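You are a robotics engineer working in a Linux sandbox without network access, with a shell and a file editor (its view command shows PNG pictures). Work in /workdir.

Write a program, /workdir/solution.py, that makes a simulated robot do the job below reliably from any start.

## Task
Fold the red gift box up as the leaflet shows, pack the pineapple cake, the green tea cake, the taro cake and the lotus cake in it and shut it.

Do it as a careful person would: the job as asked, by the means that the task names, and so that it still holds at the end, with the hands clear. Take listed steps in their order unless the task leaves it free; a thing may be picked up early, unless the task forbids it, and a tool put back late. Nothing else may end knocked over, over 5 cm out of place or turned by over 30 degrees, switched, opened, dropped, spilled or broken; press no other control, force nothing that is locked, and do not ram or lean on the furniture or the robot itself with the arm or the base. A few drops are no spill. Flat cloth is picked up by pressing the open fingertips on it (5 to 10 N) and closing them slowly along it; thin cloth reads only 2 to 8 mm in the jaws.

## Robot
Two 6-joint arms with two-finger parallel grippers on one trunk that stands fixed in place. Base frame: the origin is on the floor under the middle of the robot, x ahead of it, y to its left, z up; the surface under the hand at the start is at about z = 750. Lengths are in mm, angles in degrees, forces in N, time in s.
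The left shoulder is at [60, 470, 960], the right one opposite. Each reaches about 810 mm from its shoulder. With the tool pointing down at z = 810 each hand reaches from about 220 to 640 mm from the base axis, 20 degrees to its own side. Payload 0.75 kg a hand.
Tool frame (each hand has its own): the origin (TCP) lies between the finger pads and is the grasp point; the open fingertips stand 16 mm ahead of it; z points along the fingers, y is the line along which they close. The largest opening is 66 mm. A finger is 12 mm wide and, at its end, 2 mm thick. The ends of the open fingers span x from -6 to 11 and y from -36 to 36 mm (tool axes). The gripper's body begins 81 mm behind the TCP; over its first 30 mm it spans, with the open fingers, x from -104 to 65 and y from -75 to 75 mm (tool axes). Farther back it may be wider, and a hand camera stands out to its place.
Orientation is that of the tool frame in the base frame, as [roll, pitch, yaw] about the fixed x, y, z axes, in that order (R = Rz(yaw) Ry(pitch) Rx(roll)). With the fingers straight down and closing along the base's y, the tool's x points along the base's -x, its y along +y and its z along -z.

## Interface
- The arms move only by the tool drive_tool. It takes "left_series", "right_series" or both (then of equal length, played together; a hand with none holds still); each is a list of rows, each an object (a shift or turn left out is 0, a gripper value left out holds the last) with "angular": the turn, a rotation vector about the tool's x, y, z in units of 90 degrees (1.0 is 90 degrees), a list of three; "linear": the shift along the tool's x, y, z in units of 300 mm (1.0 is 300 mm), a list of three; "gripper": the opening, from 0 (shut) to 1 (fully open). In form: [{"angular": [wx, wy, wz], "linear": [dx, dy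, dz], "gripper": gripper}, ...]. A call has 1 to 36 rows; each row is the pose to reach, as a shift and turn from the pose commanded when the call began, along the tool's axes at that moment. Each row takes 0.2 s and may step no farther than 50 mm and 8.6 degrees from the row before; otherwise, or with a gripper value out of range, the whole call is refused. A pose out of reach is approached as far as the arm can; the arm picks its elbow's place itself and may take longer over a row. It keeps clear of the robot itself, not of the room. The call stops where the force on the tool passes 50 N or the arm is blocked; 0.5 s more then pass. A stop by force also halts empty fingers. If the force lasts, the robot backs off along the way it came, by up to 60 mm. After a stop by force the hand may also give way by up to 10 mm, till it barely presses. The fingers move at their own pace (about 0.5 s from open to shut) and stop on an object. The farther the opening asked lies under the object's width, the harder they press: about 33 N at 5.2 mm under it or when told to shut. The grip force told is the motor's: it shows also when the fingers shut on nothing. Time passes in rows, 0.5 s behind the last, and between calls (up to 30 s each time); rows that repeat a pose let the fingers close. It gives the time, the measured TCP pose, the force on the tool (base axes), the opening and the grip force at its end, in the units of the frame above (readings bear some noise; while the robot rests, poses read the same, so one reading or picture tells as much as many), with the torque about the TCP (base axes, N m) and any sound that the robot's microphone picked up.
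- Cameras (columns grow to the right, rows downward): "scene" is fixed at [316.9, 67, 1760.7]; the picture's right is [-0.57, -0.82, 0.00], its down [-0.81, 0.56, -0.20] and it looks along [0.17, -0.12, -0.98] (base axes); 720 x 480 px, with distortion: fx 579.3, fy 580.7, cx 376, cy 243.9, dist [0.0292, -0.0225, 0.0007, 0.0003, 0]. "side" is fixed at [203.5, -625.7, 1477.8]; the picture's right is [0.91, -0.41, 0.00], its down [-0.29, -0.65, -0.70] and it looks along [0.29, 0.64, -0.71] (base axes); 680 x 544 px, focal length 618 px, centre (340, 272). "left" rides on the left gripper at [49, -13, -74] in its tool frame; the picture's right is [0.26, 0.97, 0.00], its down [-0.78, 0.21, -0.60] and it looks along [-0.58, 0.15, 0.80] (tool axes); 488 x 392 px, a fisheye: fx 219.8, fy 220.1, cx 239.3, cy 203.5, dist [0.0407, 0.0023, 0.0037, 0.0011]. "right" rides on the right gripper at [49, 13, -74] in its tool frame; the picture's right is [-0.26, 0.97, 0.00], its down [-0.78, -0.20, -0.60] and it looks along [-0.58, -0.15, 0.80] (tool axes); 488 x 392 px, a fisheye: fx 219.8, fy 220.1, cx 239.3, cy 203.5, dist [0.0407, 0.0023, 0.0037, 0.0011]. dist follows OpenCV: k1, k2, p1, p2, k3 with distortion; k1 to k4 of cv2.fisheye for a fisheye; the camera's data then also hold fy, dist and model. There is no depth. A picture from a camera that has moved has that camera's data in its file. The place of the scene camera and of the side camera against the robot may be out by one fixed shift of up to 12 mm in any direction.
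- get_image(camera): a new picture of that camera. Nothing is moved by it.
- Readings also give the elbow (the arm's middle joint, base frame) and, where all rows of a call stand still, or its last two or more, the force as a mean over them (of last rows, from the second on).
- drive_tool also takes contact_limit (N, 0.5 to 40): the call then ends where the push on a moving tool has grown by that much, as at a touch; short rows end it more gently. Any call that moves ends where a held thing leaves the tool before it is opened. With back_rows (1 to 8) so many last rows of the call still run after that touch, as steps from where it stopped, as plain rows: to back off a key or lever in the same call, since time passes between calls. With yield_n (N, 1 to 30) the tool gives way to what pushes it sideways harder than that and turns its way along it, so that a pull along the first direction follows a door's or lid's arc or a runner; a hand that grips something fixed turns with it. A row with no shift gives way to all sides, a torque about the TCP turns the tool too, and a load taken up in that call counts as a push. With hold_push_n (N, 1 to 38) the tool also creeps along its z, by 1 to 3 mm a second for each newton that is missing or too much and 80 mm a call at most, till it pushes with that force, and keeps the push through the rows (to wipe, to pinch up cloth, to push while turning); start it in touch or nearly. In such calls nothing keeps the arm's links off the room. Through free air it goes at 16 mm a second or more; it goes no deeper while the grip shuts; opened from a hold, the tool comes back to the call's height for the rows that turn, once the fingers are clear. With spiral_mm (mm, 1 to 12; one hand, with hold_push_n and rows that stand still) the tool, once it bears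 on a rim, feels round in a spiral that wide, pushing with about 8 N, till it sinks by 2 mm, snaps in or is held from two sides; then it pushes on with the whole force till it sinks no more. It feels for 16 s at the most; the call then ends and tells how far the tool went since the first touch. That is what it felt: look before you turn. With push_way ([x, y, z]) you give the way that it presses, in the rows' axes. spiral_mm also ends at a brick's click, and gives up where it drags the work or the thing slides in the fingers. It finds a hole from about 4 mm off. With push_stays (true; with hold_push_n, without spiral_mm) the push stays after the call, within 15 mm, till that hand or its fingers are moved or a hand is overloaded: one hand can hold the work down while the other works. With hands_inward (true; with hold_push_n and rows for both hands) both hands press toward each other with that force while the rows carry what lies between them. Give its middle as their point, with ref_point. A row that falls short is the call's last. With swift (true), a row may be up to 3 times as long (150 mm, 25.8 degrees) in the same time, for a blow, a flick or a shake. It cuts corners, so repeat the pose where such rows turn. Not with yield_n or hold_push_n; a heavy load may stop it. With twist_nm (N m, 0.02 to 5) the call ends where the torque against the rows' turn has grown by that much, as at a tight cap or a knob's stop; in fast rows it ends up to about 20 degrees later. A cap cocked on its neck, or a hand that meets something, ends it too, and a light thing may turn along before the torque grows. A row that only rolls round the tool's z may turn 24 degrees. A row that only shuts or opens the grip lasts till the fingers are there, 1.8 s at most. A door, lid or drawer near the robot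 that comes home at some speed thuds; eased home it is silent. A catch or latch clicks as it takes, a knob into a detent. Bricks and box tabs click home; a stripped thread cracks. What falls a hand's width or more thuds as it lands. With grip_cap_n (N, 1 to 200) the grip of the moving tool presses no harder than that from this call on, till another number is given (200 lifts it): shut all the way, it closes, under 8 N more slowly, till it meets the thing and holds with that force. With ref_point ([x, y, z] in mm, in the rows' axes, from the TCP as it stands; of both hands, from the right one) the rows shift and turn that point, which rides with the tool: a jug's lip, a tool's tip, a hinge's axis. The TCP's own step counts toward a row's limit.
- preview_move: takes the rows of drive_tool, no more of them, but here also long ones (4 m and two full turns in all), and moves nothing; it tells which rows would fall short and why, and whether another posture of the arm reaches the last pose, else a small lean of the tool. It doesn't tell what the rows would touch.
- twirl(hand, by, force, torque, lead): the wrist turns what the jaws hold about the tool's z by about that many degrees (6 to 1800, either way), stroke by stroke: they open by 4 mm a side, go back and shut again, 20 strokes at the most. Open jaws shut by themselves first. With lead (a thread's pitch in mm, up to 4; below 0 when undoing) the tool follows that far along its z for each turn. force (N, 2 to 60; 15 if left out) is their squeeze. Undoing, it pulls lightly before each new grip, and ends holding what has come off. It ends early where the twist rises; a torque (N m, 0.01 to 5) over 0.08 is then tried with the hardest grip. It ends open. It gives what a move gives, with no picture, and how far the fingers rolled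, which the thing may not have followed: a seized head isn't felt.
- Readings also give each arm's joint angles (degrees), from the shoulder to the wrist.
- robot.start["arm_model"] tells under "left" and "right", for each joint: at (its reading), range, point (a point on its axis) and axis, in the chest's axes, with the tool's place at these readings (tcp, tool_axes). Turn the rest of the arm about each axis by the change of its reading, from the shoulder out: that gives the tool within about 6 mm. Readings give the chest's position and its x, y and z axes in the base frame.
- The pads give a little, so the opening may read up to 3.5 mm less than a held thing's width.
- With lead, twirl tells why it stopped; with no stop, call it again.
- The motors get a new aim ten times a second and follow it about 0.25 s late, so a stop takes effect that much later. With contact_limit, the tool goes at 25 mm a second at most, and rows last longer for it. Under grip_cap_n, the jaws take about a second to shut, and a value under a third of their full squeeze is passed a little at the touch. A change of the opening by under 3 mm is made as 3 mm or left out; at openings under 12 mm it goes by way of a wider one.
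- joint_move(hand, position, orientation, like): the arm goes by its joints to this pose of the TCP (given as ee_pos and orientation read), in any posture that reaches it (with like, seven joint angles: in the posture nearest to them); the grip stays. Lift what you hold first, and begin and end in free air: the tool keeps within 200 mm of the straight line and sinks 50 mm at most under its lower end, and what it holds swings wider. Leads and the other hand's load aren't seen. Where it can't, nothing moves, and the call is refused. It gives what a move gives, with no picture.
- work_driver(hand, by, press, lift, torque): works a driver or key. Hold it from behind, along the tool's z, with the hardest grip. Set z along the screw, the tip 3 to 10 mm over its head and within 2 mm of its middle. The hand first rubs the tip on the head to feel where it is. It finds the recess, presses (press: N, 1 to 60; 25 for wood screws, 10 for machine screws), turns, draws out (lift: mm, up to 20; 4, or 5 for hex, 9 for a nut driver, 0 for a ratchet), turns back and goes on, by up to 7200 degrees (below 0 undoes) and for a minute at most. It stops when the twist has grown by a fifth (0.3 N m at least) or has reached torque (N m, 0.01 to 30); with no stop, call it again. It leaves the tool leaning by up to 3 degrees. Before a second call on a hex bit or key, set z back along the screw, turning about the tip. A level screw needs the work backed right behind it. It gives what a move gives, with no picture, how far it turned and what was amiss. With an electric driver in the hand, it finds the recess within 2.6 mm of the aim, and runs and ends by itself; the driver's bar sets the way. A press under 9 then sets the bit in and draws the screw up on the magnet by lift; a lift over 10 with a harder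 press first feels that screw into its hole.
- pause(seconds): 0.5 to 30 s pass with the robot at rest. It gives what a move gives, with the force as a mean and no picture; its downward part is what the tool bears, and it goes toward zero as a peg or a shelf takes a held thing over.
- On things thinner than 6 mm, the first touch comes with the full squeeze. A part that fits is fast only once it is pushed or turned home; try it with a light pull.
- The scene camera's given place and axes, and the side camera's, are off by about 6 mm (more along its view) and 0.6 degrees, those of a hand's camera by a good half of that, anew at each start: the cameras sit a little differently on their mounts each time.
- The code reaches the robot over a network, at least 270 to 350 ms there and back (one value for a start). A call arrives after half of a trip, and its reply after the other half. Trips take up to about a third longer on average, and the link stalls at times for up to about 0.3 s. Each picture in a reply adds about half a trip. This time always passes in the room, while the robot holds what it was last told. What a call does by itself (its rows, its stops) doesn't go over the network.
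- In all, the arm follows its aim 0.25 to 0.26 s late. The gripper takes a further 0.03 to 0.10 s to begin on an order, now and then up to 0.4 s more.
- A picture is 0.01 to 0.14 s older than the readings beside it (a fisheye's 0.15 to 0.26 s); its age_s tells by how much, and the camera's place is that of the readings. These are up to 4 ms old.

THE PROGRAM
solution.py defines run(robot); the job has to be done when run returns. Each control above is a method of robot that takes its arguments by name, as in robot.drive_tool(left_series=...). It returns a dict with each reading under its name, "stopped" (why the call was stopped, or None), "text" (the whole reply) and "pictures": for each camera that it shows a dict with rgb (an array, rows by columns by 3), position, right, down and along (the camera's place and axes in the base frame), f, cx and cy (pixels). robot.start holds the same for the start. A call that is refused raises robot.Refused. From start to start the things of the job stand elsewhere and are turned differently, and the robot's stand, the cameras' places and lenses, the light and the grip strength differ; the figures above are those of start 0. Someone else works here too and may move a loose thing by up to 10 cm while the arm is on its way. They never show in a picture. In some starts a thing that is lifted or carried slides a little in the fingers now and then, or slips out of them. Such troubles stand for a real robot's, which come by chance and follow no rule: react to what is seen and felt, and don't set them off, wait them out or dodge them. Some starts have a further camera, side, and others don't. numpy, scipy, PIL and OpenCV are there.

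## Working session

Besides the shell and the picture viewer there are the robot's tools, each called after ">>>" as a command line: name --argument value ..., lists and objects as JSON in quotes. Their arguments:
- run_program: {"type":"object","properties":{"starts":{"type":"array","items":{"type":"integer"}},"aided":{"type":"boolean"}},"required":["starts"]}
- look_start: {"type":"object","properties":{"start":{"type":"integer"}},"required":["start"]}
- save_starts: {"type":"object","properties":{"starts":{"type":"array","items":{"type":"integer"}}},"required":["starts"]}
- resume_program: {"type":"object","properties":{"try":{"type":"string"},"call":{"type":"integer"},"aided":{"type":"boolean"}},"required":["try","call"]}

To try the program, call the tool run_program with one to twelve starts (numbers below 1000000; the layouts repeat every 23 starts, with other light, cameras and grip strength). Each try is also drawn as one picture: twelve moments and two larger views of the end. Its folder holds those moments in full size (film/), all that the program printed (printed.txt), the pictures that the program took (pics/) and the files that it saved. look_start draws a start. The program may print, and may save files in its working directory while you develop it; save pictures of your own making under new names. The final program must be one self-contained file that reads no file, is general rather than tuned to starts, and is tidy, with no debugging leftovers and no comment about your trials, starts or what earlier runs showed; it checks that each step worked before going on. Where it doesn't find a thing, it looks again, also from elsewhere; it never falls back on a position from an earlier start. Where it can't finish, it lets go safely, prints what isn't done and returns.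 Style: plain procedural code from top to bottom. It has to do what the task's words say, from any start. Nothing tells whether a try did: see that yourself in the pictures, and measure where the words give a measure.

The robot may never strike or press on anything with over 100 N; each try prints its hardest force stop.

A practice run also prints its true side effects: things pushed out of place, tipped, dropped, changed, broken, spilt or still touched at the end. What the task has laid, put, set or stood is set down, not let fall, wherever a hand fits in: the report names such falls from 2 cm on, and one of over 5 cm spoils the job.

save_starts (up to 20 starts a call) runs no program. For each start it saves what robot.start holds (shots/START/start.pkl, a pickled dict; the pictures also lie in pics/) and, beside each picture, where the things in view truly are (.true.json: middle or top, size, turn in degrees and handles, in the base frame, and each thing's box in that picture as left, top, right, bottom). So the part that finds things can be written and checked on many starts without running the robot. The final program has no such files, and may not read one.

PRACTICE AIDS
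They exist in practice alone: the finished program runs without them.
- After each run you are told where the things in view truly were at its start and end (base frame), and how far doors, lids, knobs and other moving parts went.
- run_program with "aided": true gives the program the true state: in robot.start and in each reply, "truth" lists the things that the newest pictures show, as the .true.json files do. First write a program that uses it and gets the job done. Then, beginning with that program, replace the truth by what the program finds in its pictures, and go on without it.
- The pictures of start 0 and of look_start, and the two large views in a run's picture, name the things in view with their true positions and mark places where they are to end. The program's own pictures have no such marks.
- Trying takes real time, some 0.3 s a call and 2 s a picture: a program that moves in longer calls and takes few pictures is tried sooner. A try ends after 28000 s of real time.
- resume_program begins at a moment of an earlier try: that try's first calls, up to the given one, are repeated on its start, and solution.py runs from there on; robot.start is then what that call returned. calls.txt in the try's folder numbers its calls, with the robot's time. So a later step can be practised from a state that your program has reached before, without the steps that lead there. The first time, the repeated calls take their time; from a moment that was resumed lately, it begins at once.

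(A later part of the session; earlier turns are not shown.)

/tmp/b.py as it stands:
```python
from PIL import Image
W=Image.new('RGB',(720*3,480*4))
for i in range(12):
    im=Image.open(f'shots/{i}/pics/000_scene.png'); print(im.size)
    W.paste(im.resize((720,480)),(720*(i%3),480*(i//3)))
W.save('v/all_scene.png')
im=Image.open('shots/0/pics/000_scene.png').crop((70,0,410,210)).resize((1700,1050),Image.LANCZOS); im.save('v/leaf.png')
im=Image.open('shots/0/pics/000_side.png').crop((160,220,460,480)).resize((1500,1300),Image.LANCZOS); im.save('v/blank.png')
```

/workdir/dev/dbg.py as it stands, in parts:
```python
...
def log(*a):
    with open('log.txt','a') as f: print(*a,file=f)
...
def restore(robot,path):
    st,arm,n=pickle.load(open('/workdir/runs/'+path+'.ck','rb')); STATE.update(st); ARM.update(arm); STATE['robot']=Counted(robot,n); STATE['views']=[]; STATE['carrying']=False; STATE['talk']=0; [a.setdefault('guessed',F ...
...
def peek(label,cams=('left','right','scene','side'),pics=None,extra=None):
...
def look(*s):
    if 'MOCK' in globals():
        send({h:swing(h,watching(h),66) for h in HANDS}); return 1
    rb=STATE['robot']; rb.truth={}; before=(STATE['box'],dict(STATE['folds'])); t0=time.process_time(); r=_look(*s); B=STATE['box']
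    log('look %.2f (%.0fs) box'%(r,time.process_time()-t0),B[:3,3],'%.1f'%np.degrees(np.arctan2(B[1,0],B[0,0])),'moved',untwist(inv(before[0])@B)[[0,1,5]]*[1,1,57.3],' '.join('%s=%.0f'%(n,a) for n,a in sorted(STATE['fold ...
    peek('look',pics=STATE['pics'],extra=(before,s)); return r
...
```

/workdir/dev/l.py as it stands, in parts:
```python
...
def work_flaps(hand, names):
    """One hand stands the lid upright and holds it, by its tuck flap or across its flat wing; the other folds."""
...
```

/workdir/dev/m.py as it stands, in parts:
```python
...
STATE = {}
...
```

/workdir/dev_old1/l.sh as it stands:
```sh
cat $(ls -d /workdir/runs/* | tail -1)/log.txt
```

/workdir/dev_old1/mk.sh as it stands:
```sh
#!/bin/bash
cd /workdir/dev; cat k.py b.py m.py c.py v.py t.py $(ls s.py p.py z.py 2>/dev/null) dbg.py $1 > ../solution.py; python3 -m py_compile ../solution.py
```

```bash
cd /workdir/dev; cat p.py z.py dbg.py e14.py e12.py; cat pk.sh l.sh mk.sh
```

```text
# ---------------------------------------------------------------- the cakes

FACES = [(54.0, 33.0, 22.0), (54.0, 22.0, 33.0), (33.0, 22.0, 54.0)]


def patch(pic, frame, half):
    """Logarithm of the picture on a frame's xy plane, one cell a millimetre."""
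    X, Y = np.mgrid[-half:half + 1, -half:half + 1]
    at = project(pic, apply(inv(pic["pose"]) @ frame, np.stack([X, Y, 0 * X], -1))).astype(np.float32)
    return np.log(cv2.remap(redness(pic)[1], at[..., 0], at[..., 1], cv2.INTER_LINEAR, borderMode=cv2.BORDER_REPLICATE) + 0.1)


def fit_face(pic, xy, size, reach=22):
    """The best match of a carton's top face near a place: sharpness of its four edges, and its pose."""
    a, b, half = int(size[0]), int(size[1]), reach + 32

    def match(yaw):
        frame = level(*xy, STATE["box"][2, 3] + size[2], np.radians(yaw))
        image = cv2.GaussianBlur(patch(pic, frame, half), (0, 0), 0.8)
        ends = np.linalg.norm(cv2.blur(np.gradient(image, axis=0), (b - 4 | 1, 1)), axis=2)
        sides = np.linalg.norm(cv2.blur(np.gradient(image, axis=1), (1, a - 4 | 1)), axis=2)
        edges = [np.roll(ends, k, 0) for k in (a // 2, a // 2 - a)] + [np.roll(sides, k, 1) for k in (b // 2, b // 2 - b)]
        score = (4 / np.sum(1 / (np.array(edges) + 1e-6), 0))[32:-32, 32:-32]
        i, j = np.unravel_index(np.argmax(score), score.shape)
        return score[i, j], yaw, frame @ shift(i - reach + a % 2 / 2, j - reach + b % 2 / 2, 0)

    yaw = max(map(match, range(0, 180, 5)), key=lambda found: found[0])[1]
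    return max(map(match, range(yaw - 3, yaw + 4)), key=lambda found: found[0])[::2]


def tint(pic, top, size):
    """Colour of a top face against the table round it: red and blue over green, and brightness."""
    image = patch(pic, top, 55)
    a, b = int(size[0] / 2) - 3, int(size[1] / 2) - 3
    ring = np.vstack([image[0], image[-1], image[:, 0], image[:, -1]])
    table = np.median(ring[ring.min(1) >= np.median(ring.min(1))], 0)
    r, g, b = np.mean(image[55 - a:56 + a, 55 - b:56 + b], (0, 1)) - table
    return np.array([r - g, b - g, g])


TINTS = {"pineapple": (0.16, -0.92), "green tea": (-0.29, -0.38), "taro": (0.16, 0.33), "lotus": (0.06, -0.045)}


def check_cake(pic, name, xy, reach=22):
    """The named cake's top face and size near a place in a picture; None if it isn't there."""
    found = []
    for size in FACES:
        sharpness, top = fit_face(pic, xy, size, reach)
        colour = tint(pic, top, size)
        odd = np.log(complex(*colour[:2]) / complex(*TINTS[name]) + 1e-9)
        if sharpness > 0.015 and abs(odd.real) < 1.1 and abs(odd.imag) < 0.55 and colour[2] > -1.1:
            found.append((sharpness * (1 if size == FACES[0] else 0.6), top, size))
    return max(found, key=lambda face: face[0])[1:] if found else None


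def spot_cakes(pics):
    """For each cake, the places where the pictures agree on a blot of its tint, the likeliest first."""
    sums, count = dict.fromkeys(TINTS, 0), 0.3
    for pic in pics:
        red, even = (from_above(pic, image, STATE["box"][2, 3] + 18, 3.0) for image in redness(pic))
        seen = even.max(2) > 0.35
        card = cv2.dilate(cv2.erode(np.uint8(red > 0.2), np.ones((4, 4))), np.ones((11, 11))) > 0
        chroma = np.log((even[..., ::2] + 0.1) / (even[..., 1:2] + 0.1)) * (seen & ~card)[..., None]
        table = [cv2.medianBlur(np.uint8(np.clip(128 + 400 * chroma[..., k], 0, 255)), 35) / 400 - 0.32 for k in (0, 1)]
        for name, colour in TINTS.items():
            share = (chroma[..., 0] - table[0] + 1j * (chroma[..., 1] - table[1])) / complex(*colour)
            blot = np.clip(share.real - 0.7 * np.abs(share.imag), -1, 1) * (seen & ~card) * np.where(np.abs(share) < 6, 1, -1)
            sums[name] += seen * (cv2.blur(blot, (11, 11)) - 2 * np.abs(cv2.blur(blot, (35, 35))))
        count += seen
    places = {}
    for name in TINTS:
        score = cv2.GaussianBlur(sums[name] / count, (0, 0), 1.5)
        peaks = np.argwhere((score == cv2.dilate(score, np.ones((21, 21)))) & (score > 0.1))
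        places[name] = [3.0 * at - [0, 750] for at in sorted(peaks, key=lambda at: -score[tuple(at)])[:4]]
    return places


def find_cakes(names):
    """Look the table over, from other places if need be, till the named cakes are found."""
    pics, missing = [], list(names)
    for waists in ((35, 0), (-20, 55), (15, 70)):
        for waist in waists:
            for hands in ([HANDS] if waist < 40 else [HANDS[:1], HANDS[1:]]):
                rows = {hand: swing(hand, np.r_[np.radians(waist) * (hand in hands), HOME[1:]], 66) for hand in HANDS}
                send({hand: rows[hand] + rows[hand][-1:] for hand in HANDS})
                pics += [snap(name) for name in hands + tuple(STATE["fixed"])]
        places = spot_cakes(pics)
        for name in list(missing):
            for xy in places[name]:
                fits = []
                for pic in pics[::-1]:
                    fit = check_cake(pic, name, xy, 14)
                    if fit and any(fit[1] == size and abs(top[:2, 0] @ fit[0][:2, 0]) > 0.98 and
                                   np.linalg.norm((top - fit[0])[:2, 3]) < 9 for top, size in fits):
                        STATE["cakes"][name] = fit
                        missing.remove(name)
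                        break
                    fits += [fit] if fit else []
                if name not in missing:
                    break
        if not missing:
            return pics
    raise Trouble("not found: " + ", ".join(missing))


def choose_grasp(top, size, packing):
    """The hand and the fingertips' pose on a cake; for packing upright and on its ends."""
    choices = []
    for hand in HANDS:
        for quarter in (1, 3) if packing else range(4):
            for tilt in (0,) if packing else (0, 15, -15, 30, -30, 40, -40):
                grasp = shift(0, 0, -5) @ turn(2, quarter * np.pi / 2) @ turn(1, np.radians(180 + tilt)) @ shift(0, 0, 5 if packing else 9)
                T = top @ grasp
                if (all(reachable(hand, shift(6, -6 * SIDE[hand], z) @ T) for z in (0, 45)) and reachable(hand, T @ shift(0, 0, -80))
                        and apply(T, HAND_CORNERS[HAND_CORNERS[:, 2] < 0])[:, 2].min() > STATE["box"][2, 3] + 32):
                    q = joints_for(hand, T)
                    choices.append((abs(tilt) / 15 + quarter % 2 + abs(q[5]) / 2 - SIDE[hand] * top[1, 3] / 100, hand, grasp))
    return min(choices, key=lambda choice: choice[0])[1:] if choices else None


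def pick(name, packing):
    """Go over a cake, look at it from there, and take it gently; gives the hand and its grasp."""
    for _ in range(5):
        top, size = STATE["cakes"][name]
        choice = choose_grasp(top, size, packing)
        if choice is None:
            raise Trouble("the %s cake is out of reach" % name)
        hand, grasp = choice
        above = top @ grasp @ shift(0, 0, -80)
        send({hand: swing(hand, joints_for(hand, above), 66), other(hand): swing(other(hand), HOME)})
        settle(hand, 2)
        fit = check_cake(snap(hand), name, top[:2, 3])
        if fit is None:
            find_cakes([name])
            continue
        STATE["cakes"][name] = fit
        seen = fit[0] @ turn(2, np.pi * (fit[0][:2, 0] @ top[:2, 0] < 0))
        if fit[1] == size and np.linalg.norm((seen - top)[:2, 3]) < 12 and seen[:2, 0] @ top[:2, 0] > 0.97:
            break
    else:
        raise Trouble("the %s cake doesn't stay in its place" % name)
    move(hand, seen @ grasp @ shift(0, 0, -28))
    settle(hand)
    move(hand, seen @ grasp, speed=40)
    settle(hand)
    move(hand, grip=0, grip_cap_n=4.5)
    STATE["carrying"] = hand, seen @ grasp
    move(hand, shift(0, 0, 34) @ seen @ grasp, speed=60)
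    if abs(STATE["reply"][hand + "_grip_width"] - np.abs(grasp[:2, 1]) @ size[:2]) > 6:
        raise Trouble("the %s cake isn't in the fingers" % name)
    return hand, grasp


def in_the_way(xy, margin=0):
    """Whether a cake there would be met by the blank on its way, or by the hands at work."""
    start, goal = (apply(T, [0, 42, 0])[:2] for T in (STATE["box"], STATE["bench"]))
    return min(np.linalg.norm(np.linspace(start, goal, 12) - xy, axis=1) - np.linspace(265, 290, 12)) < margin


def park(name):
    """Set a cake down on a free place beside the work, within easy reach."""
    hand, grasp = pick(name, False)
    start, size = ARM[hand]["aim"] @ inv(grasp), STATE["cakes"][name][1]
    others = [top[:2, 3] for key, (top, _) in STATE["cakes"].items() if key != name]
    spots = [np.array([x, SIDE[hand] * y]) for x in range(340, 521, 30) for y in range(300, 581, 35)]
    spots = [xy for xy in spots if not in_the_way(xy, 15) and on_table(xy, 60) and all(np.linalg.norm(xy - p) > 105 for p in others)]
    for xy in sorted(spots, key=lambda xy: xy[0] + abs(xy[1])):
        for spin in np.radians([0, 30, -30, 60, -60, 90, -90, 120, -120]):
            path = [shift(*(t * (xy - start[:2, 3])), 0) @ start @ turn(2, t * spin) for t in np.linspace(0, 1, 9)]
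            goal = shift(0, 0, -34) @ path[-1]
            if all(reachable(hand, T @ grasp) for T in path + [goal]) and reachable(hand, goal @ grasp @ shift(0, 0, -65)):
                move(hand, *[T @ grasp for T in path], speed=140)
                move(hand, goal @ grasp, speed=40)
                STATE["cakes"][name], STATE["carrying"] = (goal, size), None
                return release(hand, 66)
    move(hand, shift(0, 0, -34) @ start @ grasp, speed=40)
    raise Trouble("there is no free place for the %s cake" % name)


def pack(name, u, v):
    """Set a cake down on the floor of the box."""
    if choose_grasp(*STATE["cakes"][name], True) is None:
        park(name)
    hand = choose_grasp(*STATE["cakes"][name], True)[0]
    goal = level(STATE["bench"][0, 3] + 10, 45 * SIDE[hand], STATE["box"][2, 3], np.pi / 2)
    if not reachable(hand, tool([u - 12 * SIDE[hand], v, 90], -UP, [0, 1, 0])):
        bring(hand, goal)
        look()
    hand, grasp = pick(name, True)
    size = STATE["cakes"][name][1]
    goals = [STATE["box"] @ level(u, v, CARD + size[2], yaw) @ grasp for yaw in (0, np.pi)]
    goal = min(goals, key=lambda T: T[0, 0])
    over = shift(0, 0, 70) @ goal
    near = shift(0, SIDE[hand] * 190 - (goal - STATE["box"])[1, 3], 0)
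    move(hand, *straight(hand, near @ shift(0, 0, 32) @ goal), near @ over, over, speed=140)
    settle(hand)
    move(hand, shift(0, 0, 26) @ goal, speed=60)
    settle(hand)
    move(hand, goal, speed=30)
    STATE["cakes"][name], STATE["carrying"] = (goal @ inv(grasp), size), None
    move(hand, grip=size[0] + 7)
    move(hand, shift(0, 0, 20) @ goal, speed=40)
    move(hand, over, near @ over, grip_cap_n=200)


# ---------------------------------------------------------------- the job

def attempt(step, *args):
    """Do a step; where it goes wrong, let go and say so."""
    try:
        step(*args)
        return True
    except (Trouble, STATE["robot"].Refused) as why:
        print("%s: %s" % (step.__name__, why))
        recover()
        return False


def find_blank():
    for _ in range(3):
        STATE["box"] = max((search_blank(snap(name), 750) for name in STATE["fixed"]), key=lambda found: found[0])[1]
        STATE.update(views=[], places=[])
        good = survey(LOOKS)
        if min(good[hand] for hand in HANDS) >= 4:
            return
    raise Trouble("the flat box isn't found")


def clear_bench():
    """Choose the place to work at, and set the cakes that lie in the way aside."""
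    find_table(find_cakes(TINTS))
    x = next(x for x in range(350, 600, 5) if on_table((x, 0), 65))
    lid = np.sign(STATE["box"][1, 1])
    STATE["bench"] = level(x, -30 * lid, STATE["box"][2, 3], np.pi * (lid < 0))
    for _ in range(10):
        names = [name for name, (top, _) in STATE["cakes"].items() if in_the_way(top[:2, 3])]
        if not names:
            return
        name = min(names, key=lambda name: STATE["cakes"][name][0][0, 3])
        if not attempt(park, name):
            find_cakes([name])
    raise Trouble("the cakes can't be moved out of the way")


def work_front(hand, s):
    hold(other(hand), 28 * s, 30, 40)
    if STATE["folds"].get("front", 0) < 15:
        pry(hand, crease("front", 28 * s), 53, 65)
        let_go(hand, 40)
    else:
        press_front_wall(hand, 170)
    let_go(other(hand))


def work_back(hand, s):
    if STATE["folds"].get("back", 0) + STATE["folds"].get("lid", 0) < 17:
        hold(other(hand), 0, -12, 15)
        pry(hand, crease("lid"), 151, 70)
        let_go(hand, 40)
    else:
        hold(other(hand), 40 * s, -14, 15)
        press_back_wall(hand, 172)
    let_go(other(hand))


def raise_walls():
    s = np.sign(STATE["box"][1, 1])
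    behind, before = HANDS[::int(s)]
    for _ in range(5):
        attempt(work_front, before, s)
        look("front", "fear+", "fear-")
        if STATE["folds"]["front"] > 65:
            break
    else:
        raise Trouble("the front wall doesn't stay up")
    for _ in range(5):
        attempt(work_back, behind, s)
        look("back lid", "tuck", "bear+", "bear-")
        if STATE["folds"]["back"] > 62:
            break
    else:
        raise Trouble("the back wall doesn't stay up")
    goal = level(max(400, STATE["bench"][0, 3]), 0, STATE["box"][2, 3], np.pi / 2)
    for _ in range(3):
        attempt(turn_box, before, goal)
        look()
        if np.linalg.norm(untwist(inv(goal) @ STATE["box"]) * [1, 1, 1, 100, 100, 100]) < 25:
            return
    raise Trouble("the box doesn't turn")


def work_ears(hand, names):
    hold(other(hand), -32 * SIDE[hand], 0)
    for name in names:
        fold_ear(hand, name)
    let_go(other(hand))


def fold_ears(hand, n):
    for _ in range(4):
        names = [name for name in ("fear" + n, "bear" + n) if STATE["folds"][name] < 70]
        if not names:
            return
        attempt(work_ears, hand, names)
        look("front", "back", *names)
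    raise Trouble("the ears don't stay in")


def work_side(hand, n):
    far = "+-"[n == "+"]
    if STATE["folds"].get("inner" + n, 0) < 15:
        hold(other(hand), -32 * SIDE[hand], 0)
        pry(hand, crease("inner" + n) @ shift(-3, 0, 0), 54.2, 65)
        let_go(hand, 40)
        let_go(other(hand))
        return
    if STATE["folds"].get("outer" + far, 0) > 80:
        hold(other(hand), -25 * SIDE[hand], 0, 20)
        roll_side(hand, n)
        let_go(other(hand))
    else:
        square_wall(other(hand), "fear" + far)
        release(other(hand))
        square_wall(other(hand), "bear" + far)
        move(other(hand), force=-12 * UP)
        roll_side(hand, n)
        release(other(hand))
    send({other(hand): swing(other(hand), watching(other(hand)), 66)})
    latch_side(hand, n)
    if STATE["heard"]:
        STATE["folds"].update({"outer" + n: 90, "top" + n: 90, "inner" + n: 90, "fear" + n: 90, "bear" + n: 90})


def fold_side(hand, n):
    for _ in range(4):
        STATE["heard"] = []
        attempt(work_side, hand, n)
        look("outer%s inner%s" % (n, n), "front", "back")
        if STATE["heard"] and STATE["folds"]["outer" + n] > 80:
            STATE["folds"].update({name + n: 90 for name in ("outer", "top", "inner", "fear", "bear")})
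            return
    raise Trouble("a side wall doesn't click in")


def pack_cakes():
    names = sorted(TINTS, key=lambda name: STATE["cakes"][name][0][1, 3])
    for name, (u, v) in zip(names, ((-33, -17), (-33, 25), (33, -17), (33, 25))):
        for _ in range(4):
            if attempt(pack, name, u, v):
                break
            find_cakes([name])
        else:
            raise Trouble("the %s cake isn't packed" % name)
        look()

# ---- debug helpers
import pickle, time, traceback
def log(*a):
    with open('log.txt','a') as f: print(*a,file=f)
np.set_printoptions(suppress=True,linewidth=200,precision=1)
SHORT={'front wall':'front','back wall':'back','lid':'lid','tuck flap':'tuck'}
for _s,_n in (('right','+'),('left','-')):
    for _a,_b in (('outer wall','outer'),('wall top','top'),('inner wall','inner'),('front ear','fear'),('back ear','bear'),('lid wing','wing')): SHORT[_s+' '+_a]=_b+_n
class Counted:
    def __init__(s,r,n=0): s.r=r; s.n=n; s.start=r.start; s.truth={}; s.Refused=getattr(r,"Refused",KeyError)
    def __getattr__(s,k):
        def f(**kw):
            s.n+=1; r=getattr(s.r,k)(**kw)
            if k in('drive_tool','joint_move','pause'):
                for l in r['text'].splitlines():
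                    if not l.startswith(('clock','left_','right_','chest','left joints allow','right joints allow')): log('   !',s.n,l)
            if k=='get_image':
                for t in r.get('truth',[]): s.truth[t['name']]=t
            return r
        return f
def checkpoint(name):
    st={k:v for k,v in STATE.items() if k not in('robot','views','pics')}
    pickle.dump((st,ARM,STATE['robot'].n),open(name+'.ck','wb')); name.isdigit() or log("CHECKPOINT",name,"call",STATE["robot"].n)
def restore(robot,path):
    st,arm,n=pickle.load(open('/workdir/runs/'+path+'.ck','rb')); STATE.update(st); ARM.update(arm); STATE['robot']=Counted(robot,n); STATE['views']=[]; STATE['carrying']=False; STATE['talk']=0; [a.setdefault('guessed',False) for a in ARM.values()]
_k=[0]; _last={}
def peek(label,cams=('left','right','scene','side'),pics=None,extra=None):
    rb=STATE['robot']; ims=[]
    if not pics: rb.truth={}; pics=[snap(c) for c in cams if c in HANDS or c in STATE['fixed']]
    pics=[{k:v for k,v in p.items() if k not in('red','even','votes')} for p in pics]
    for p in pics:
        im=p['rgb']; c=p['name']
        if c not in HANDS:
            m=apply(inv(p['pose'])@STATE['box'],[0,30,50]); u=project(p,m); s=400/(p['f']*400/m[2])
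            im=cv2.warpAffine(im,np.array([[s,0,240-s*u[0]],[0,s,196-s*u[1]]]),(480,392),flags=cv2.INTER_CUBIC)
        ims.append((255*(im/255.)**0.7).astype(np.uint8))
    im=np.ascontiguousarray(np.hstack(ims)); cv2.putText(im,'%d %s'%(_k[0],label),(5,20),0,0.7,(0,0,255),2)
    cv2.imwrite('pk%02d.png'%_k[0],im[...,::-1])
    T=rb.truth; b=T.get('red gift box')
    pickle.dump((pics,T,{k:v for k,v in STATE.items() if k in('box','folds')},{h:(tip_pose(h),ARM[h]['q'],ARM[h]['grip']) for h in HANDS},extra),open('pk%02d.pkl'%_k[0],'wb'))
    log('#%d %s:'%(_k[0],label),' '.join('%s=%.0f'%x for x in sorted((SHORT[n[13:]],t['now']) for n,t in T.items() if 'now' in t and abs(t['now']-_last.get(n,0))>1.5)), '| box',b and '%d %d %d %d t%d'%(*b['centre'],b['yaw'],b['tilt'])); _k[0]+=1
    _last.update({n:t['now'] for n,t in T.items() if 'now' in t and abs(t['now']-_last.get(n,0))>1.5})
def where(h,label=''):
    with open('wh.pkl','ab') as f: pickle.dump((h,label,solve_joints(h,ARM[h]['command']),ARM[h]['q'],STATE['reply'][h+'_contact_force'],STATE['reply'][h+'_torque']),f)
    B=STATE['box']; r=STATE['reply']
    log('  ',label,h[0],'at',(inv(B)@tip_pose(h))[:3,3],'aim',(inv(B)@ARM[h]['aim'])[:3,3],'F',np.array(r[h+'_contact_force'])@B[:3,:3],'w',r[h+'_grip_width'])
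def run(robot):
    try: main(robot)
    except Exception: log(traceback.format_exc()); print('EXC')
    checkpoint('end')
_look=look
def look(*s):
    if 'MOCK' in globals():
        send({h:swing(h,watching(h),66) for h in HANDS}); return 1
    rb=STATE['robot']; rb.truth={}; before=(STATE['box'],dict(STATE['folds'])); t0=time.process_time(); r=_look(*s); B=STATE['box']
    log('look %.2f (%.0fs) box'%(r,time.process_time()-t0),B[:3,3],'%.1f'%np.degrees(np.arctan2(B[1,0],B[0,0])),'moved',untwist(inv(before[0])@B)[[0,1,5]]*[1,1,57.3],' '.join('%s=%.0f'%(n,a) for n,a in sorted(STATE['folds'].items()) if abs(a)>2))
    peek('look',pics=STATE['pics'],extra=(before,s)); return r
_send0=send
def send(commands,**o):
    k=STATE.get('talk')
    if not k: return _send0(commands,**o)
    n=max(map(len,commands.values()))
    for i in range(0,n,k):
        _send0({h:r[min(i,len(r)-1):i+k] for h,r in commands.items()},**o)
        for h in commands: where(h)
        if STATE.get('cams'): peek('t',STATE['cams'])
def traced(f,show=lambda r:''):
    def g(*a,**k):
        r=f(*a,**k); log('>',f.__name__,*[x for x in a if isinstance(x,str)],show(r),'call',STATE['robot'].n); return r
    g.__name__=f.__name__; return g
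_attempt=attempt
def attempt(step,*a):
    def f(*a):
        try: step(*a)
        except Exception as e: log('TROUBLE',e,[x.name+':%d'%x.lineno for x in traceback.extract_tb(e.__traceback__)[1:]]); peek('trouble'); raise
    f.__name__=step.__name__
    checkpoint('%d'%STATE['robot'].n); log(">>",STATE["robot"].n,step.__name__,*[x for x in a if isinstance(x,str)])
    return _attempt(f,*a)
survey=traced(survey,str)
def cake_err(name,fit):
    t=STATE['robot'].truth.get(name+' cake')
    if not fit: return 'None'
    if not t: return str(fit[0][:2,3])
    return '%s err %s %.0f %s'%(fit[0][:2,3].round(),fit[0][:2,3]-t['centre'][:2],(np.degrees(np.arctan2(fit[0][1,0],fit[0][0,0]))-t['yaw']+90)%180-90,'' if fit[1]==FACES[0] else fit[1])
def lean(p): return {k:v for k,v in p.items() if k not in('red','even','votes')}
_find_cakes=find_cakes
def find_cakes(names):
    t=time.process_time(); pics=_find_cakes(names)
    log('found (%.0fs, %d pics)'%(time.process_time()-t,len(pics)),*[n[0]+cake_err(n,STATE['cakes'][n]) for n in names])
    pickle.dump(([lean(p) for p in pics],STATE['box'],STATE['robot'].truth),open('over%d.pkl'%STATE['robot'].n,'wb')); return pics
_check_cake=check_cake
def check_cake(pic,name,xy,reach=22):
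    r=_check_cake(pic,name,xy,reach)
    if reach==22:
        log('  near',name,cake_err(name,r)); pickle.dump((lean(pic),name,xy,STATE['box'],STATE['robot'].truth),open('near%d.pkl'%STATE['robot'].n,'wb'))
    return r
def main(robot):
    restore(robot,'056_start6/packed')
    bring('left',level(430,0,STATE['box'][2,3],np.pi/2)); look()
    checkpoint('mid')
    work_flaps('left',['tuck','wing+']); look('lid tuck','wing+')
    checkpoint('one')
    work_flaps('right',['wing-']); look('lid tuck','wing-')
    checkpoint('two')
    STATE.update(talk=6,cams=('left',))
    try: work_lid()
    finally: STATE['talk']=0
    STATE['folds'].update(lid=90,tuck=90)
    look('lid tuck')
def main(robot):
    begin(Counted(robot))
    find_blank()
    clear_bench(); log('bench',STATE['bench'][:3,3]); checkpoint('clear')
    look()
    slide_blank(STATE['bench']); checkpoint('W')
    raise_walls()
    for h,n in zip(HANDS,'+-'): fold_ears(h,n)
    for h,n in zip(HANDS,'+-'): fold_side(h,n)
    checkpoint('built')
    press_tops(); look()
    pack_cakes()
    checkpoint('packed')
#!/bin/bash
# pk.sh [run] idx... : stack peek pictures into v/m.png
python3 - "$@" <<'P'
import sys,glob,cv2,numpy as np
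a=sys.argv[1:]; run=sorted(glob.glob('/workdir/runs/*'))[-1]
if a and '_' in a[0]: run='/workdir/runs/'+a.pop(0)
fs=[f'{run}/pk{int(i):02d}.png' for i in a] or sorted(glob.glob(run+'/pk*.png'))
rows=[[]]
for f in fs:
    im=cv2.imread(f)
    if im is None: continue
    if sum(i.shape[1] for i in rows[-1])+im.shape[1]>1960: rows.append([])
    rows[-1].append(im)
rows=[np.hstack(r) for r in rows]; w=max(r.shape[1] for r in rows)
cv2.imwrite('/workdir/v/m.png',np.vstack([np.pad(r,((0,0),(0,w-r.shape[1]),(0,0))) for r in rows]))
P
for d in $(ls -d /workdir/runs/* | tail -${1:-1}); do echo "== $(basename $d)"; cut -c1-230 $d/log.txt | grep -v "^  File\|^ *[~^][~^]"; done
#!/bin/bash
cd /workdir/dev; cat k.py b.py m.py c.py v.py t.py $(ls -U s.py p.py l.py z.py 2>/dev/null) dbg.py $1 > ../solution.py; python3 -m py_compile ../solution.py
```

```bash
cd /workdir/dev; cat > e17.py <<'E'
def main(robot):
    restore(robot,'057_start6/one')
    log(STATE['folds'])
    global fold_flap
    ff=fold_flap
    def fold_flap(h,n):
        peek('held',('right','scene'))
        STATE.update(talk=5,cams=('right',))
        try: ff(h,n)
        finally: STATE['talk']=0
    work_flaps('right',['wing-']); look('lid tuck','wing-')
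E
./mk.sh e17.py; ls ../runs | tail -3; cat ../runs/057_start6/log.txt | cut -c1-250 | head -30
```

```text
056_start6
056_start9
057_start6
look 0.64 (0s) box [427.3   0.1 753. ] 89.5 moved [ 0.1  2.7 -0.5] back=90 bear+=81 bear-=85 fear+=80 fear-=82 front=92 inner+=85 inner-=90 lid=-45 outer+=90 outer-=91 top+=90 top-=90 tuck=-3
#0 look: bear+=90 bear-=90 inner+=89 inner-=86 lid=-46 outer+=90 outer-=90 top+=90 top-=94 | box 422 3 755 90 t0
CHECKPOINT mid call 474
look 0.57 (1s) box [425.1  -1.4 753. ] 90.3 moved [-1.5  2.2  0.9] back=88 bear+=82 bear-=85 fear+=82 fear-=80 front=91 inner+=85 inner-=90 lid=-26 outer+=90 outer-=91 top+=90 top-=90 tuck=50 wing+=84
#1 look: lid=-28 tuck=51 wing+=83 | box 420 1 755 90 t0
CHECKPOINT one call 494
look 0.56 (1s) box [433.1   1.5 753. ] 90.9 moved [ 2.9 -7.9  0.5] back=89 bear+=82 bear-=84 fear+=81 fear-=83 front=92 inner+=85 inner-=90 lid=-27 outer+=91 outer-=91 top+=90 top-=90 tuck=51 wing+=85 wing-=35
#2 look: wing-=35 | box 428 4 755 91 t0
CHECKPOINT two call 510
    r at [-100.3    6.9   85.2] aim [-95.    0.1  82. ] F [-2.6  3.8  0.9] w 0.0
#3 t: back=90 front=90 | box 428 4 755 91 t0
    r at [-95.    2.3  81.3] aim [-95.    0.1  82. ] F [-4.   4.3  1.6] w 0.0
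#4 t:  | box 428 4 755 91 t0
    r at [-95.2  -1.2  81.8] aim [-95.    0.1  82. ] F [-4.   5.4  1.3] w 0.0
#5 t:  | box 428 4 755 91 t0
    r at [-95.4  -0.2  81.6] aim [-95.    0.1  82. ] F [ 3.1 -3.9 -1.5] w 0.0
#6 t:  | box 428 4 755 91 t0
    r at [-84.3  -1.4  58.4] aim [-85.   0.  57.] F [-3.4  3.9  2.5] w 0.0
#7 t:  | box 428 4 755 91 t0
    r at [-84.3  -1.4  58.4] aim [-85.   0.  57.] F [-3.9  4.2  0. ] w 0.0
#8 t:  | box 428 4 755 91 t0
    r at [-83.2  -2.   57.3] aim [-85.   0.  57.] F [-2.8  2.8 14.1] w 0.0
#9 t:  | box 428 4 755 91 t0
    l at [ 37.  138.8 230.9] aim [ 20.5 136.5 255.7] F [ 4.   4.3 -0.8] w 65.9
#10 t:  | box 428 4 755 91 t0
    l at [ 20.4 136.8 255.5] aim [ 20.5 136.5 255.7] F [ 4.9  3.  -2.5] w 65.9
#11 t:  | box 428 4 755 91 t0
    l at [ 20.3 137.2 184.8] aim [ 20.5 136.5 185.7] F [ 0.4 -0.9  1.9] w 65.9
#12 t:  | box 428 4 755 91 t0
    l at [ 19.8 137.8 184.9] aim [ 20.5 136.5 185.7] F [-5.5 -2.5 -1.4] w 65.9
```

>>> resume_program --try "057_start6" --call 494 --aided true

```text
start 6: the program ran to its end; ended at 1008 s after 38 calls; force stops 0; side effects: none; picture: runs/058_start6/film.png
truly, at the start (base frame, mm): red gift box middle [400.0, -163.0, 755.0], turned -56.0 degrees; pineapple cake middle [513.0, 206.0, 764.0], turned 11.0 degrees; red gift box inside top [403.0, -161.0, 756.0], turned -56.0 degrees; green tea cake middle [588.0, 127.0, 764.0], turned -1.0 degrees; taro cake middle [369.0, -386.0, 764.0], turned -53.0 degrees; lotus cake middle [606.0, -351.0, 764.0], turned 29.0 degrees; red gift box left inner wall middle [302.0, -19.0, 755.0], turned to 0.0 degrees (shut 90.0, open 0.0); red gift box left wall top middle [318.0, -43.0, 755.0], turned to 0.0 degrees (shut 90.0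, open 0.0); red gift box left back ear middle [404.0, -29.0, 755.0], turned to 0.0 degrees (shut 90.0, open 0.0); red gift box left outer wall middle [335.0, -68.0, 755.0], turned to -0.0 degrees (shut 90.0, open 0.0); red gift box left lid wing middle [479.0, 6.0, 755.0], turned to 0.0 degrees (shut 90.0, open 0.0); red gift box left front ear middle [273.0, -118.0, 755.0], turned to -0.0 degrees (shut 90.0, open 0.0); red gift box back wall middle [466.0, -118.0, 755.0], turned to -0.0 degrees (shut 90.0, open 0.0); red gift box front wall middle [333.0, -208.0, 755.0], turned to 0.0 degrees (shut 90.0, open 0.0); red gift box lid middle [532.0, -74.0, 755.0], turned to -0.0 degrees (shut 90.0, open 0.0); red gift box right front ear middle [395.0, -297.0, 755.0], turned to -0.0 degrees (shut 90.0, open 0.0)
truly, at the end (base frame, mm): red gift box middle [429.0, 3.0, 755.0], turned 91.0 degrees; pineapple cake middle [404.0, 34.0, 767.0], turned 91.0 degrees; red gift box inside top [425.0, 3.0, 756.0], turned 91.0 degrees; green tea cake middle [453.0, 31.0, 767.0], turned 91.0 degrees; taro cake middle [448.0, -33.0, 767.0], turned -89.0 degrees; lotus cake middle [403.0, -33.0, 767.0], turned 92.0 degrees; red gift box left lid wing middle [357.0, -94.0, 858.0], turned to 17.6 degrees (shut 90.0, open 0.0); red gift box right lid wing middle [364.0, 81.0, 864.0], turned to 82.6 degrees (shut 90.0, open 0.0); red gift box right wall top middle [427.0, 88.0, 808.0], turned to 90.1 degrees (shut 90.0, open 0.0); red gift box left wall top middle [431.0, -82.0, 808.0], turned to 93.5 degrees (shut 90.0, open 0.0); red gift box right outer wall middle [426.0, 92.0, 782.0], turned to 89.5 degrees (shut 90.0, open 0.0); red gift box right inner wall middle [427.0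, 84.0, 782.0], turned to 89.1 degrees (shut 90.0, open 0.0); red gift box tuck flap middle [334.0, 1.0, 921.0], turned to 51.4 degrees (shut 90.0, open 0.0); red gift box left outer wall middle [431.0, -85.0, 782.0], turned to 89.5 degrees (shut 90.0, open 0.0); red gift box left inner wall middle [431.0, -78.0, 782.0], turned to 85.7 degrees (shut 90.0, open 0.0); red gift box lid middle [350.0, 1.0, 854.0], turned to -27.7 degrees (shut 90.0, open 0.0)
truly, parts that move: red gift box left inner wall turns from 90 (shut) to 0 (open) degrees: 0 at the start, 0 to 85.7 on the way, 85.7 at the end; red gift box left wall top turns from 90 (shut) to 0 (open) degrees: 0 at the start, 0 to 93.5 on the way, 93.5 at the end; red gift box left back ear turns from 90 (shut) to 0 (open) degrees: 0 at the start, 0 to 0 on the way, 0 at the end; red gift box left outer wall turns from 90 (shut) to 0 (open) degrees: -0 at the start, -0 to 89.5 on the way, 89.5 at the end; red gift box left lid wing turns from 90 (shut) to 0 (open) degrees: 0 at the start, -0.8 to 39.6 on the way, 17.6 at the end; red gift box left front ear turns from 90 (shut) to 0 (open) degrees: -0 at the start, -0 to -0 on the way, -0 at the end; red gift box back wall turns from 90 (shut) to 0 (open) degrees: -0 at the start, -0 to 91.4 on the way, 89.7 at the end; red gift box front wall turns from 90 (shut) to 0 (open) degrees: 0 at the start, 0 to 89.5 on the way, 89.5 at the end
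```

```bash
cd /workdir; dev/l.sh | grep -v "^look" | cut -c1-150| tail -40; dev/pk.sh 0 4 5 6 7 8 9 10 11 12 13
```

```text
== 058_start6
{'front': np.float64(91.46813457075334), 'fear+': np.float64(81.78937765058186), 'fear-': np.float64(79.75560210540296), 'back': np.float64(88.1995384
#0 held: back=90 inner+=89 lid=-25 outer+=90 outer-=90 top+=90 top-=94 tuck=73 wing+=83 | box 453 0 755 89 t0
    r at [-137.   113.7  157.5] aim [-137.2  113.2  155.7] F [ 2.5 -4.4 -1.8] w 41.8
#1 t: front=90 | box 453 0 755 89 t0
    r at [-105.2   96.7  115.8] aim [-103.6   95.4  116.3] F [-2.   3.   2.3] w 41.8
#2 t: inner-=86 | box 453 0 755 89 t0
    r at [-103.8   95.5  116. ] aim [-103.6   95.4  116.3] F [-2.8  3.1  2.4] w 41.8
#3 t:  | box 453 0 755 89 t0
    r at [-109.    75.6  118.6] aim [-81.6  46.7 117.8] F [-1.8  5.8  3.2] w 41.4
#4 t: wing-=8 | box 458 4 755 90 t0
    r at [-100.9   55.3  119.5] aim [-81.6  46.7 117.8] F [-6.4  7.3  5.1] w 41.4
#5 t: lid=-28 tuck=76 wing-=16 | box 473 16 756 91 t1
    r at [-77.5  51.3 116.9] aim [-81.6  46.7 117.8] F [-4.8  5.6  2.4] w 41.4
#6 t: lid=-30 tuck=77 wing-=34 | box 478 19 756 92 t1
    r at [-57.   53.8 115.3] aim [-81.6  46.7 117.8] F [-8.3  6.   3.1] w 28.9
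#7 t: wing-=40 | box 481 22 756 92 t1
    r at [-49.9  58.3 114.4] aim [-81.6  46.7 117.8] F [-8.3  4.3  1. ] w 18.5
#8 t: wing-=32 | box 481 21 756 92 t1
    r at [-61.3  61.7 116.9] aim [-81.6  46.7 117.8] F [ 3.6 -1.6 -3.9] w 37.4
#9 t: wing-=26 | box 479 21 756 94 t1
    r at [-74.   57.3 118.2] aim [-81.6  46.7 117.8] F [ 2.5 -1.9 -4.8] w 41.4
#10 t:  | box 477 19 756 94 t0
    r at [-143.8   48.6  147. ] aim [-145.1   47.7  147.4] F [ 1.3 -5.1 -2.4] w 41.4
#11 t: lid=-27 tuck=75 wing-=18 | box 468 11 755 92 t0
    r at [-144.9   48.7  147.5] aim [-145.1   47.7  147.4] F [ 1.9 -3.6 -3.5] w 41.4
#12 t:  | box 468 11 755 92 t0
#13 look: tuck=51 | box 429 3 755 91 t0
CHECKPOINT end call 532
```

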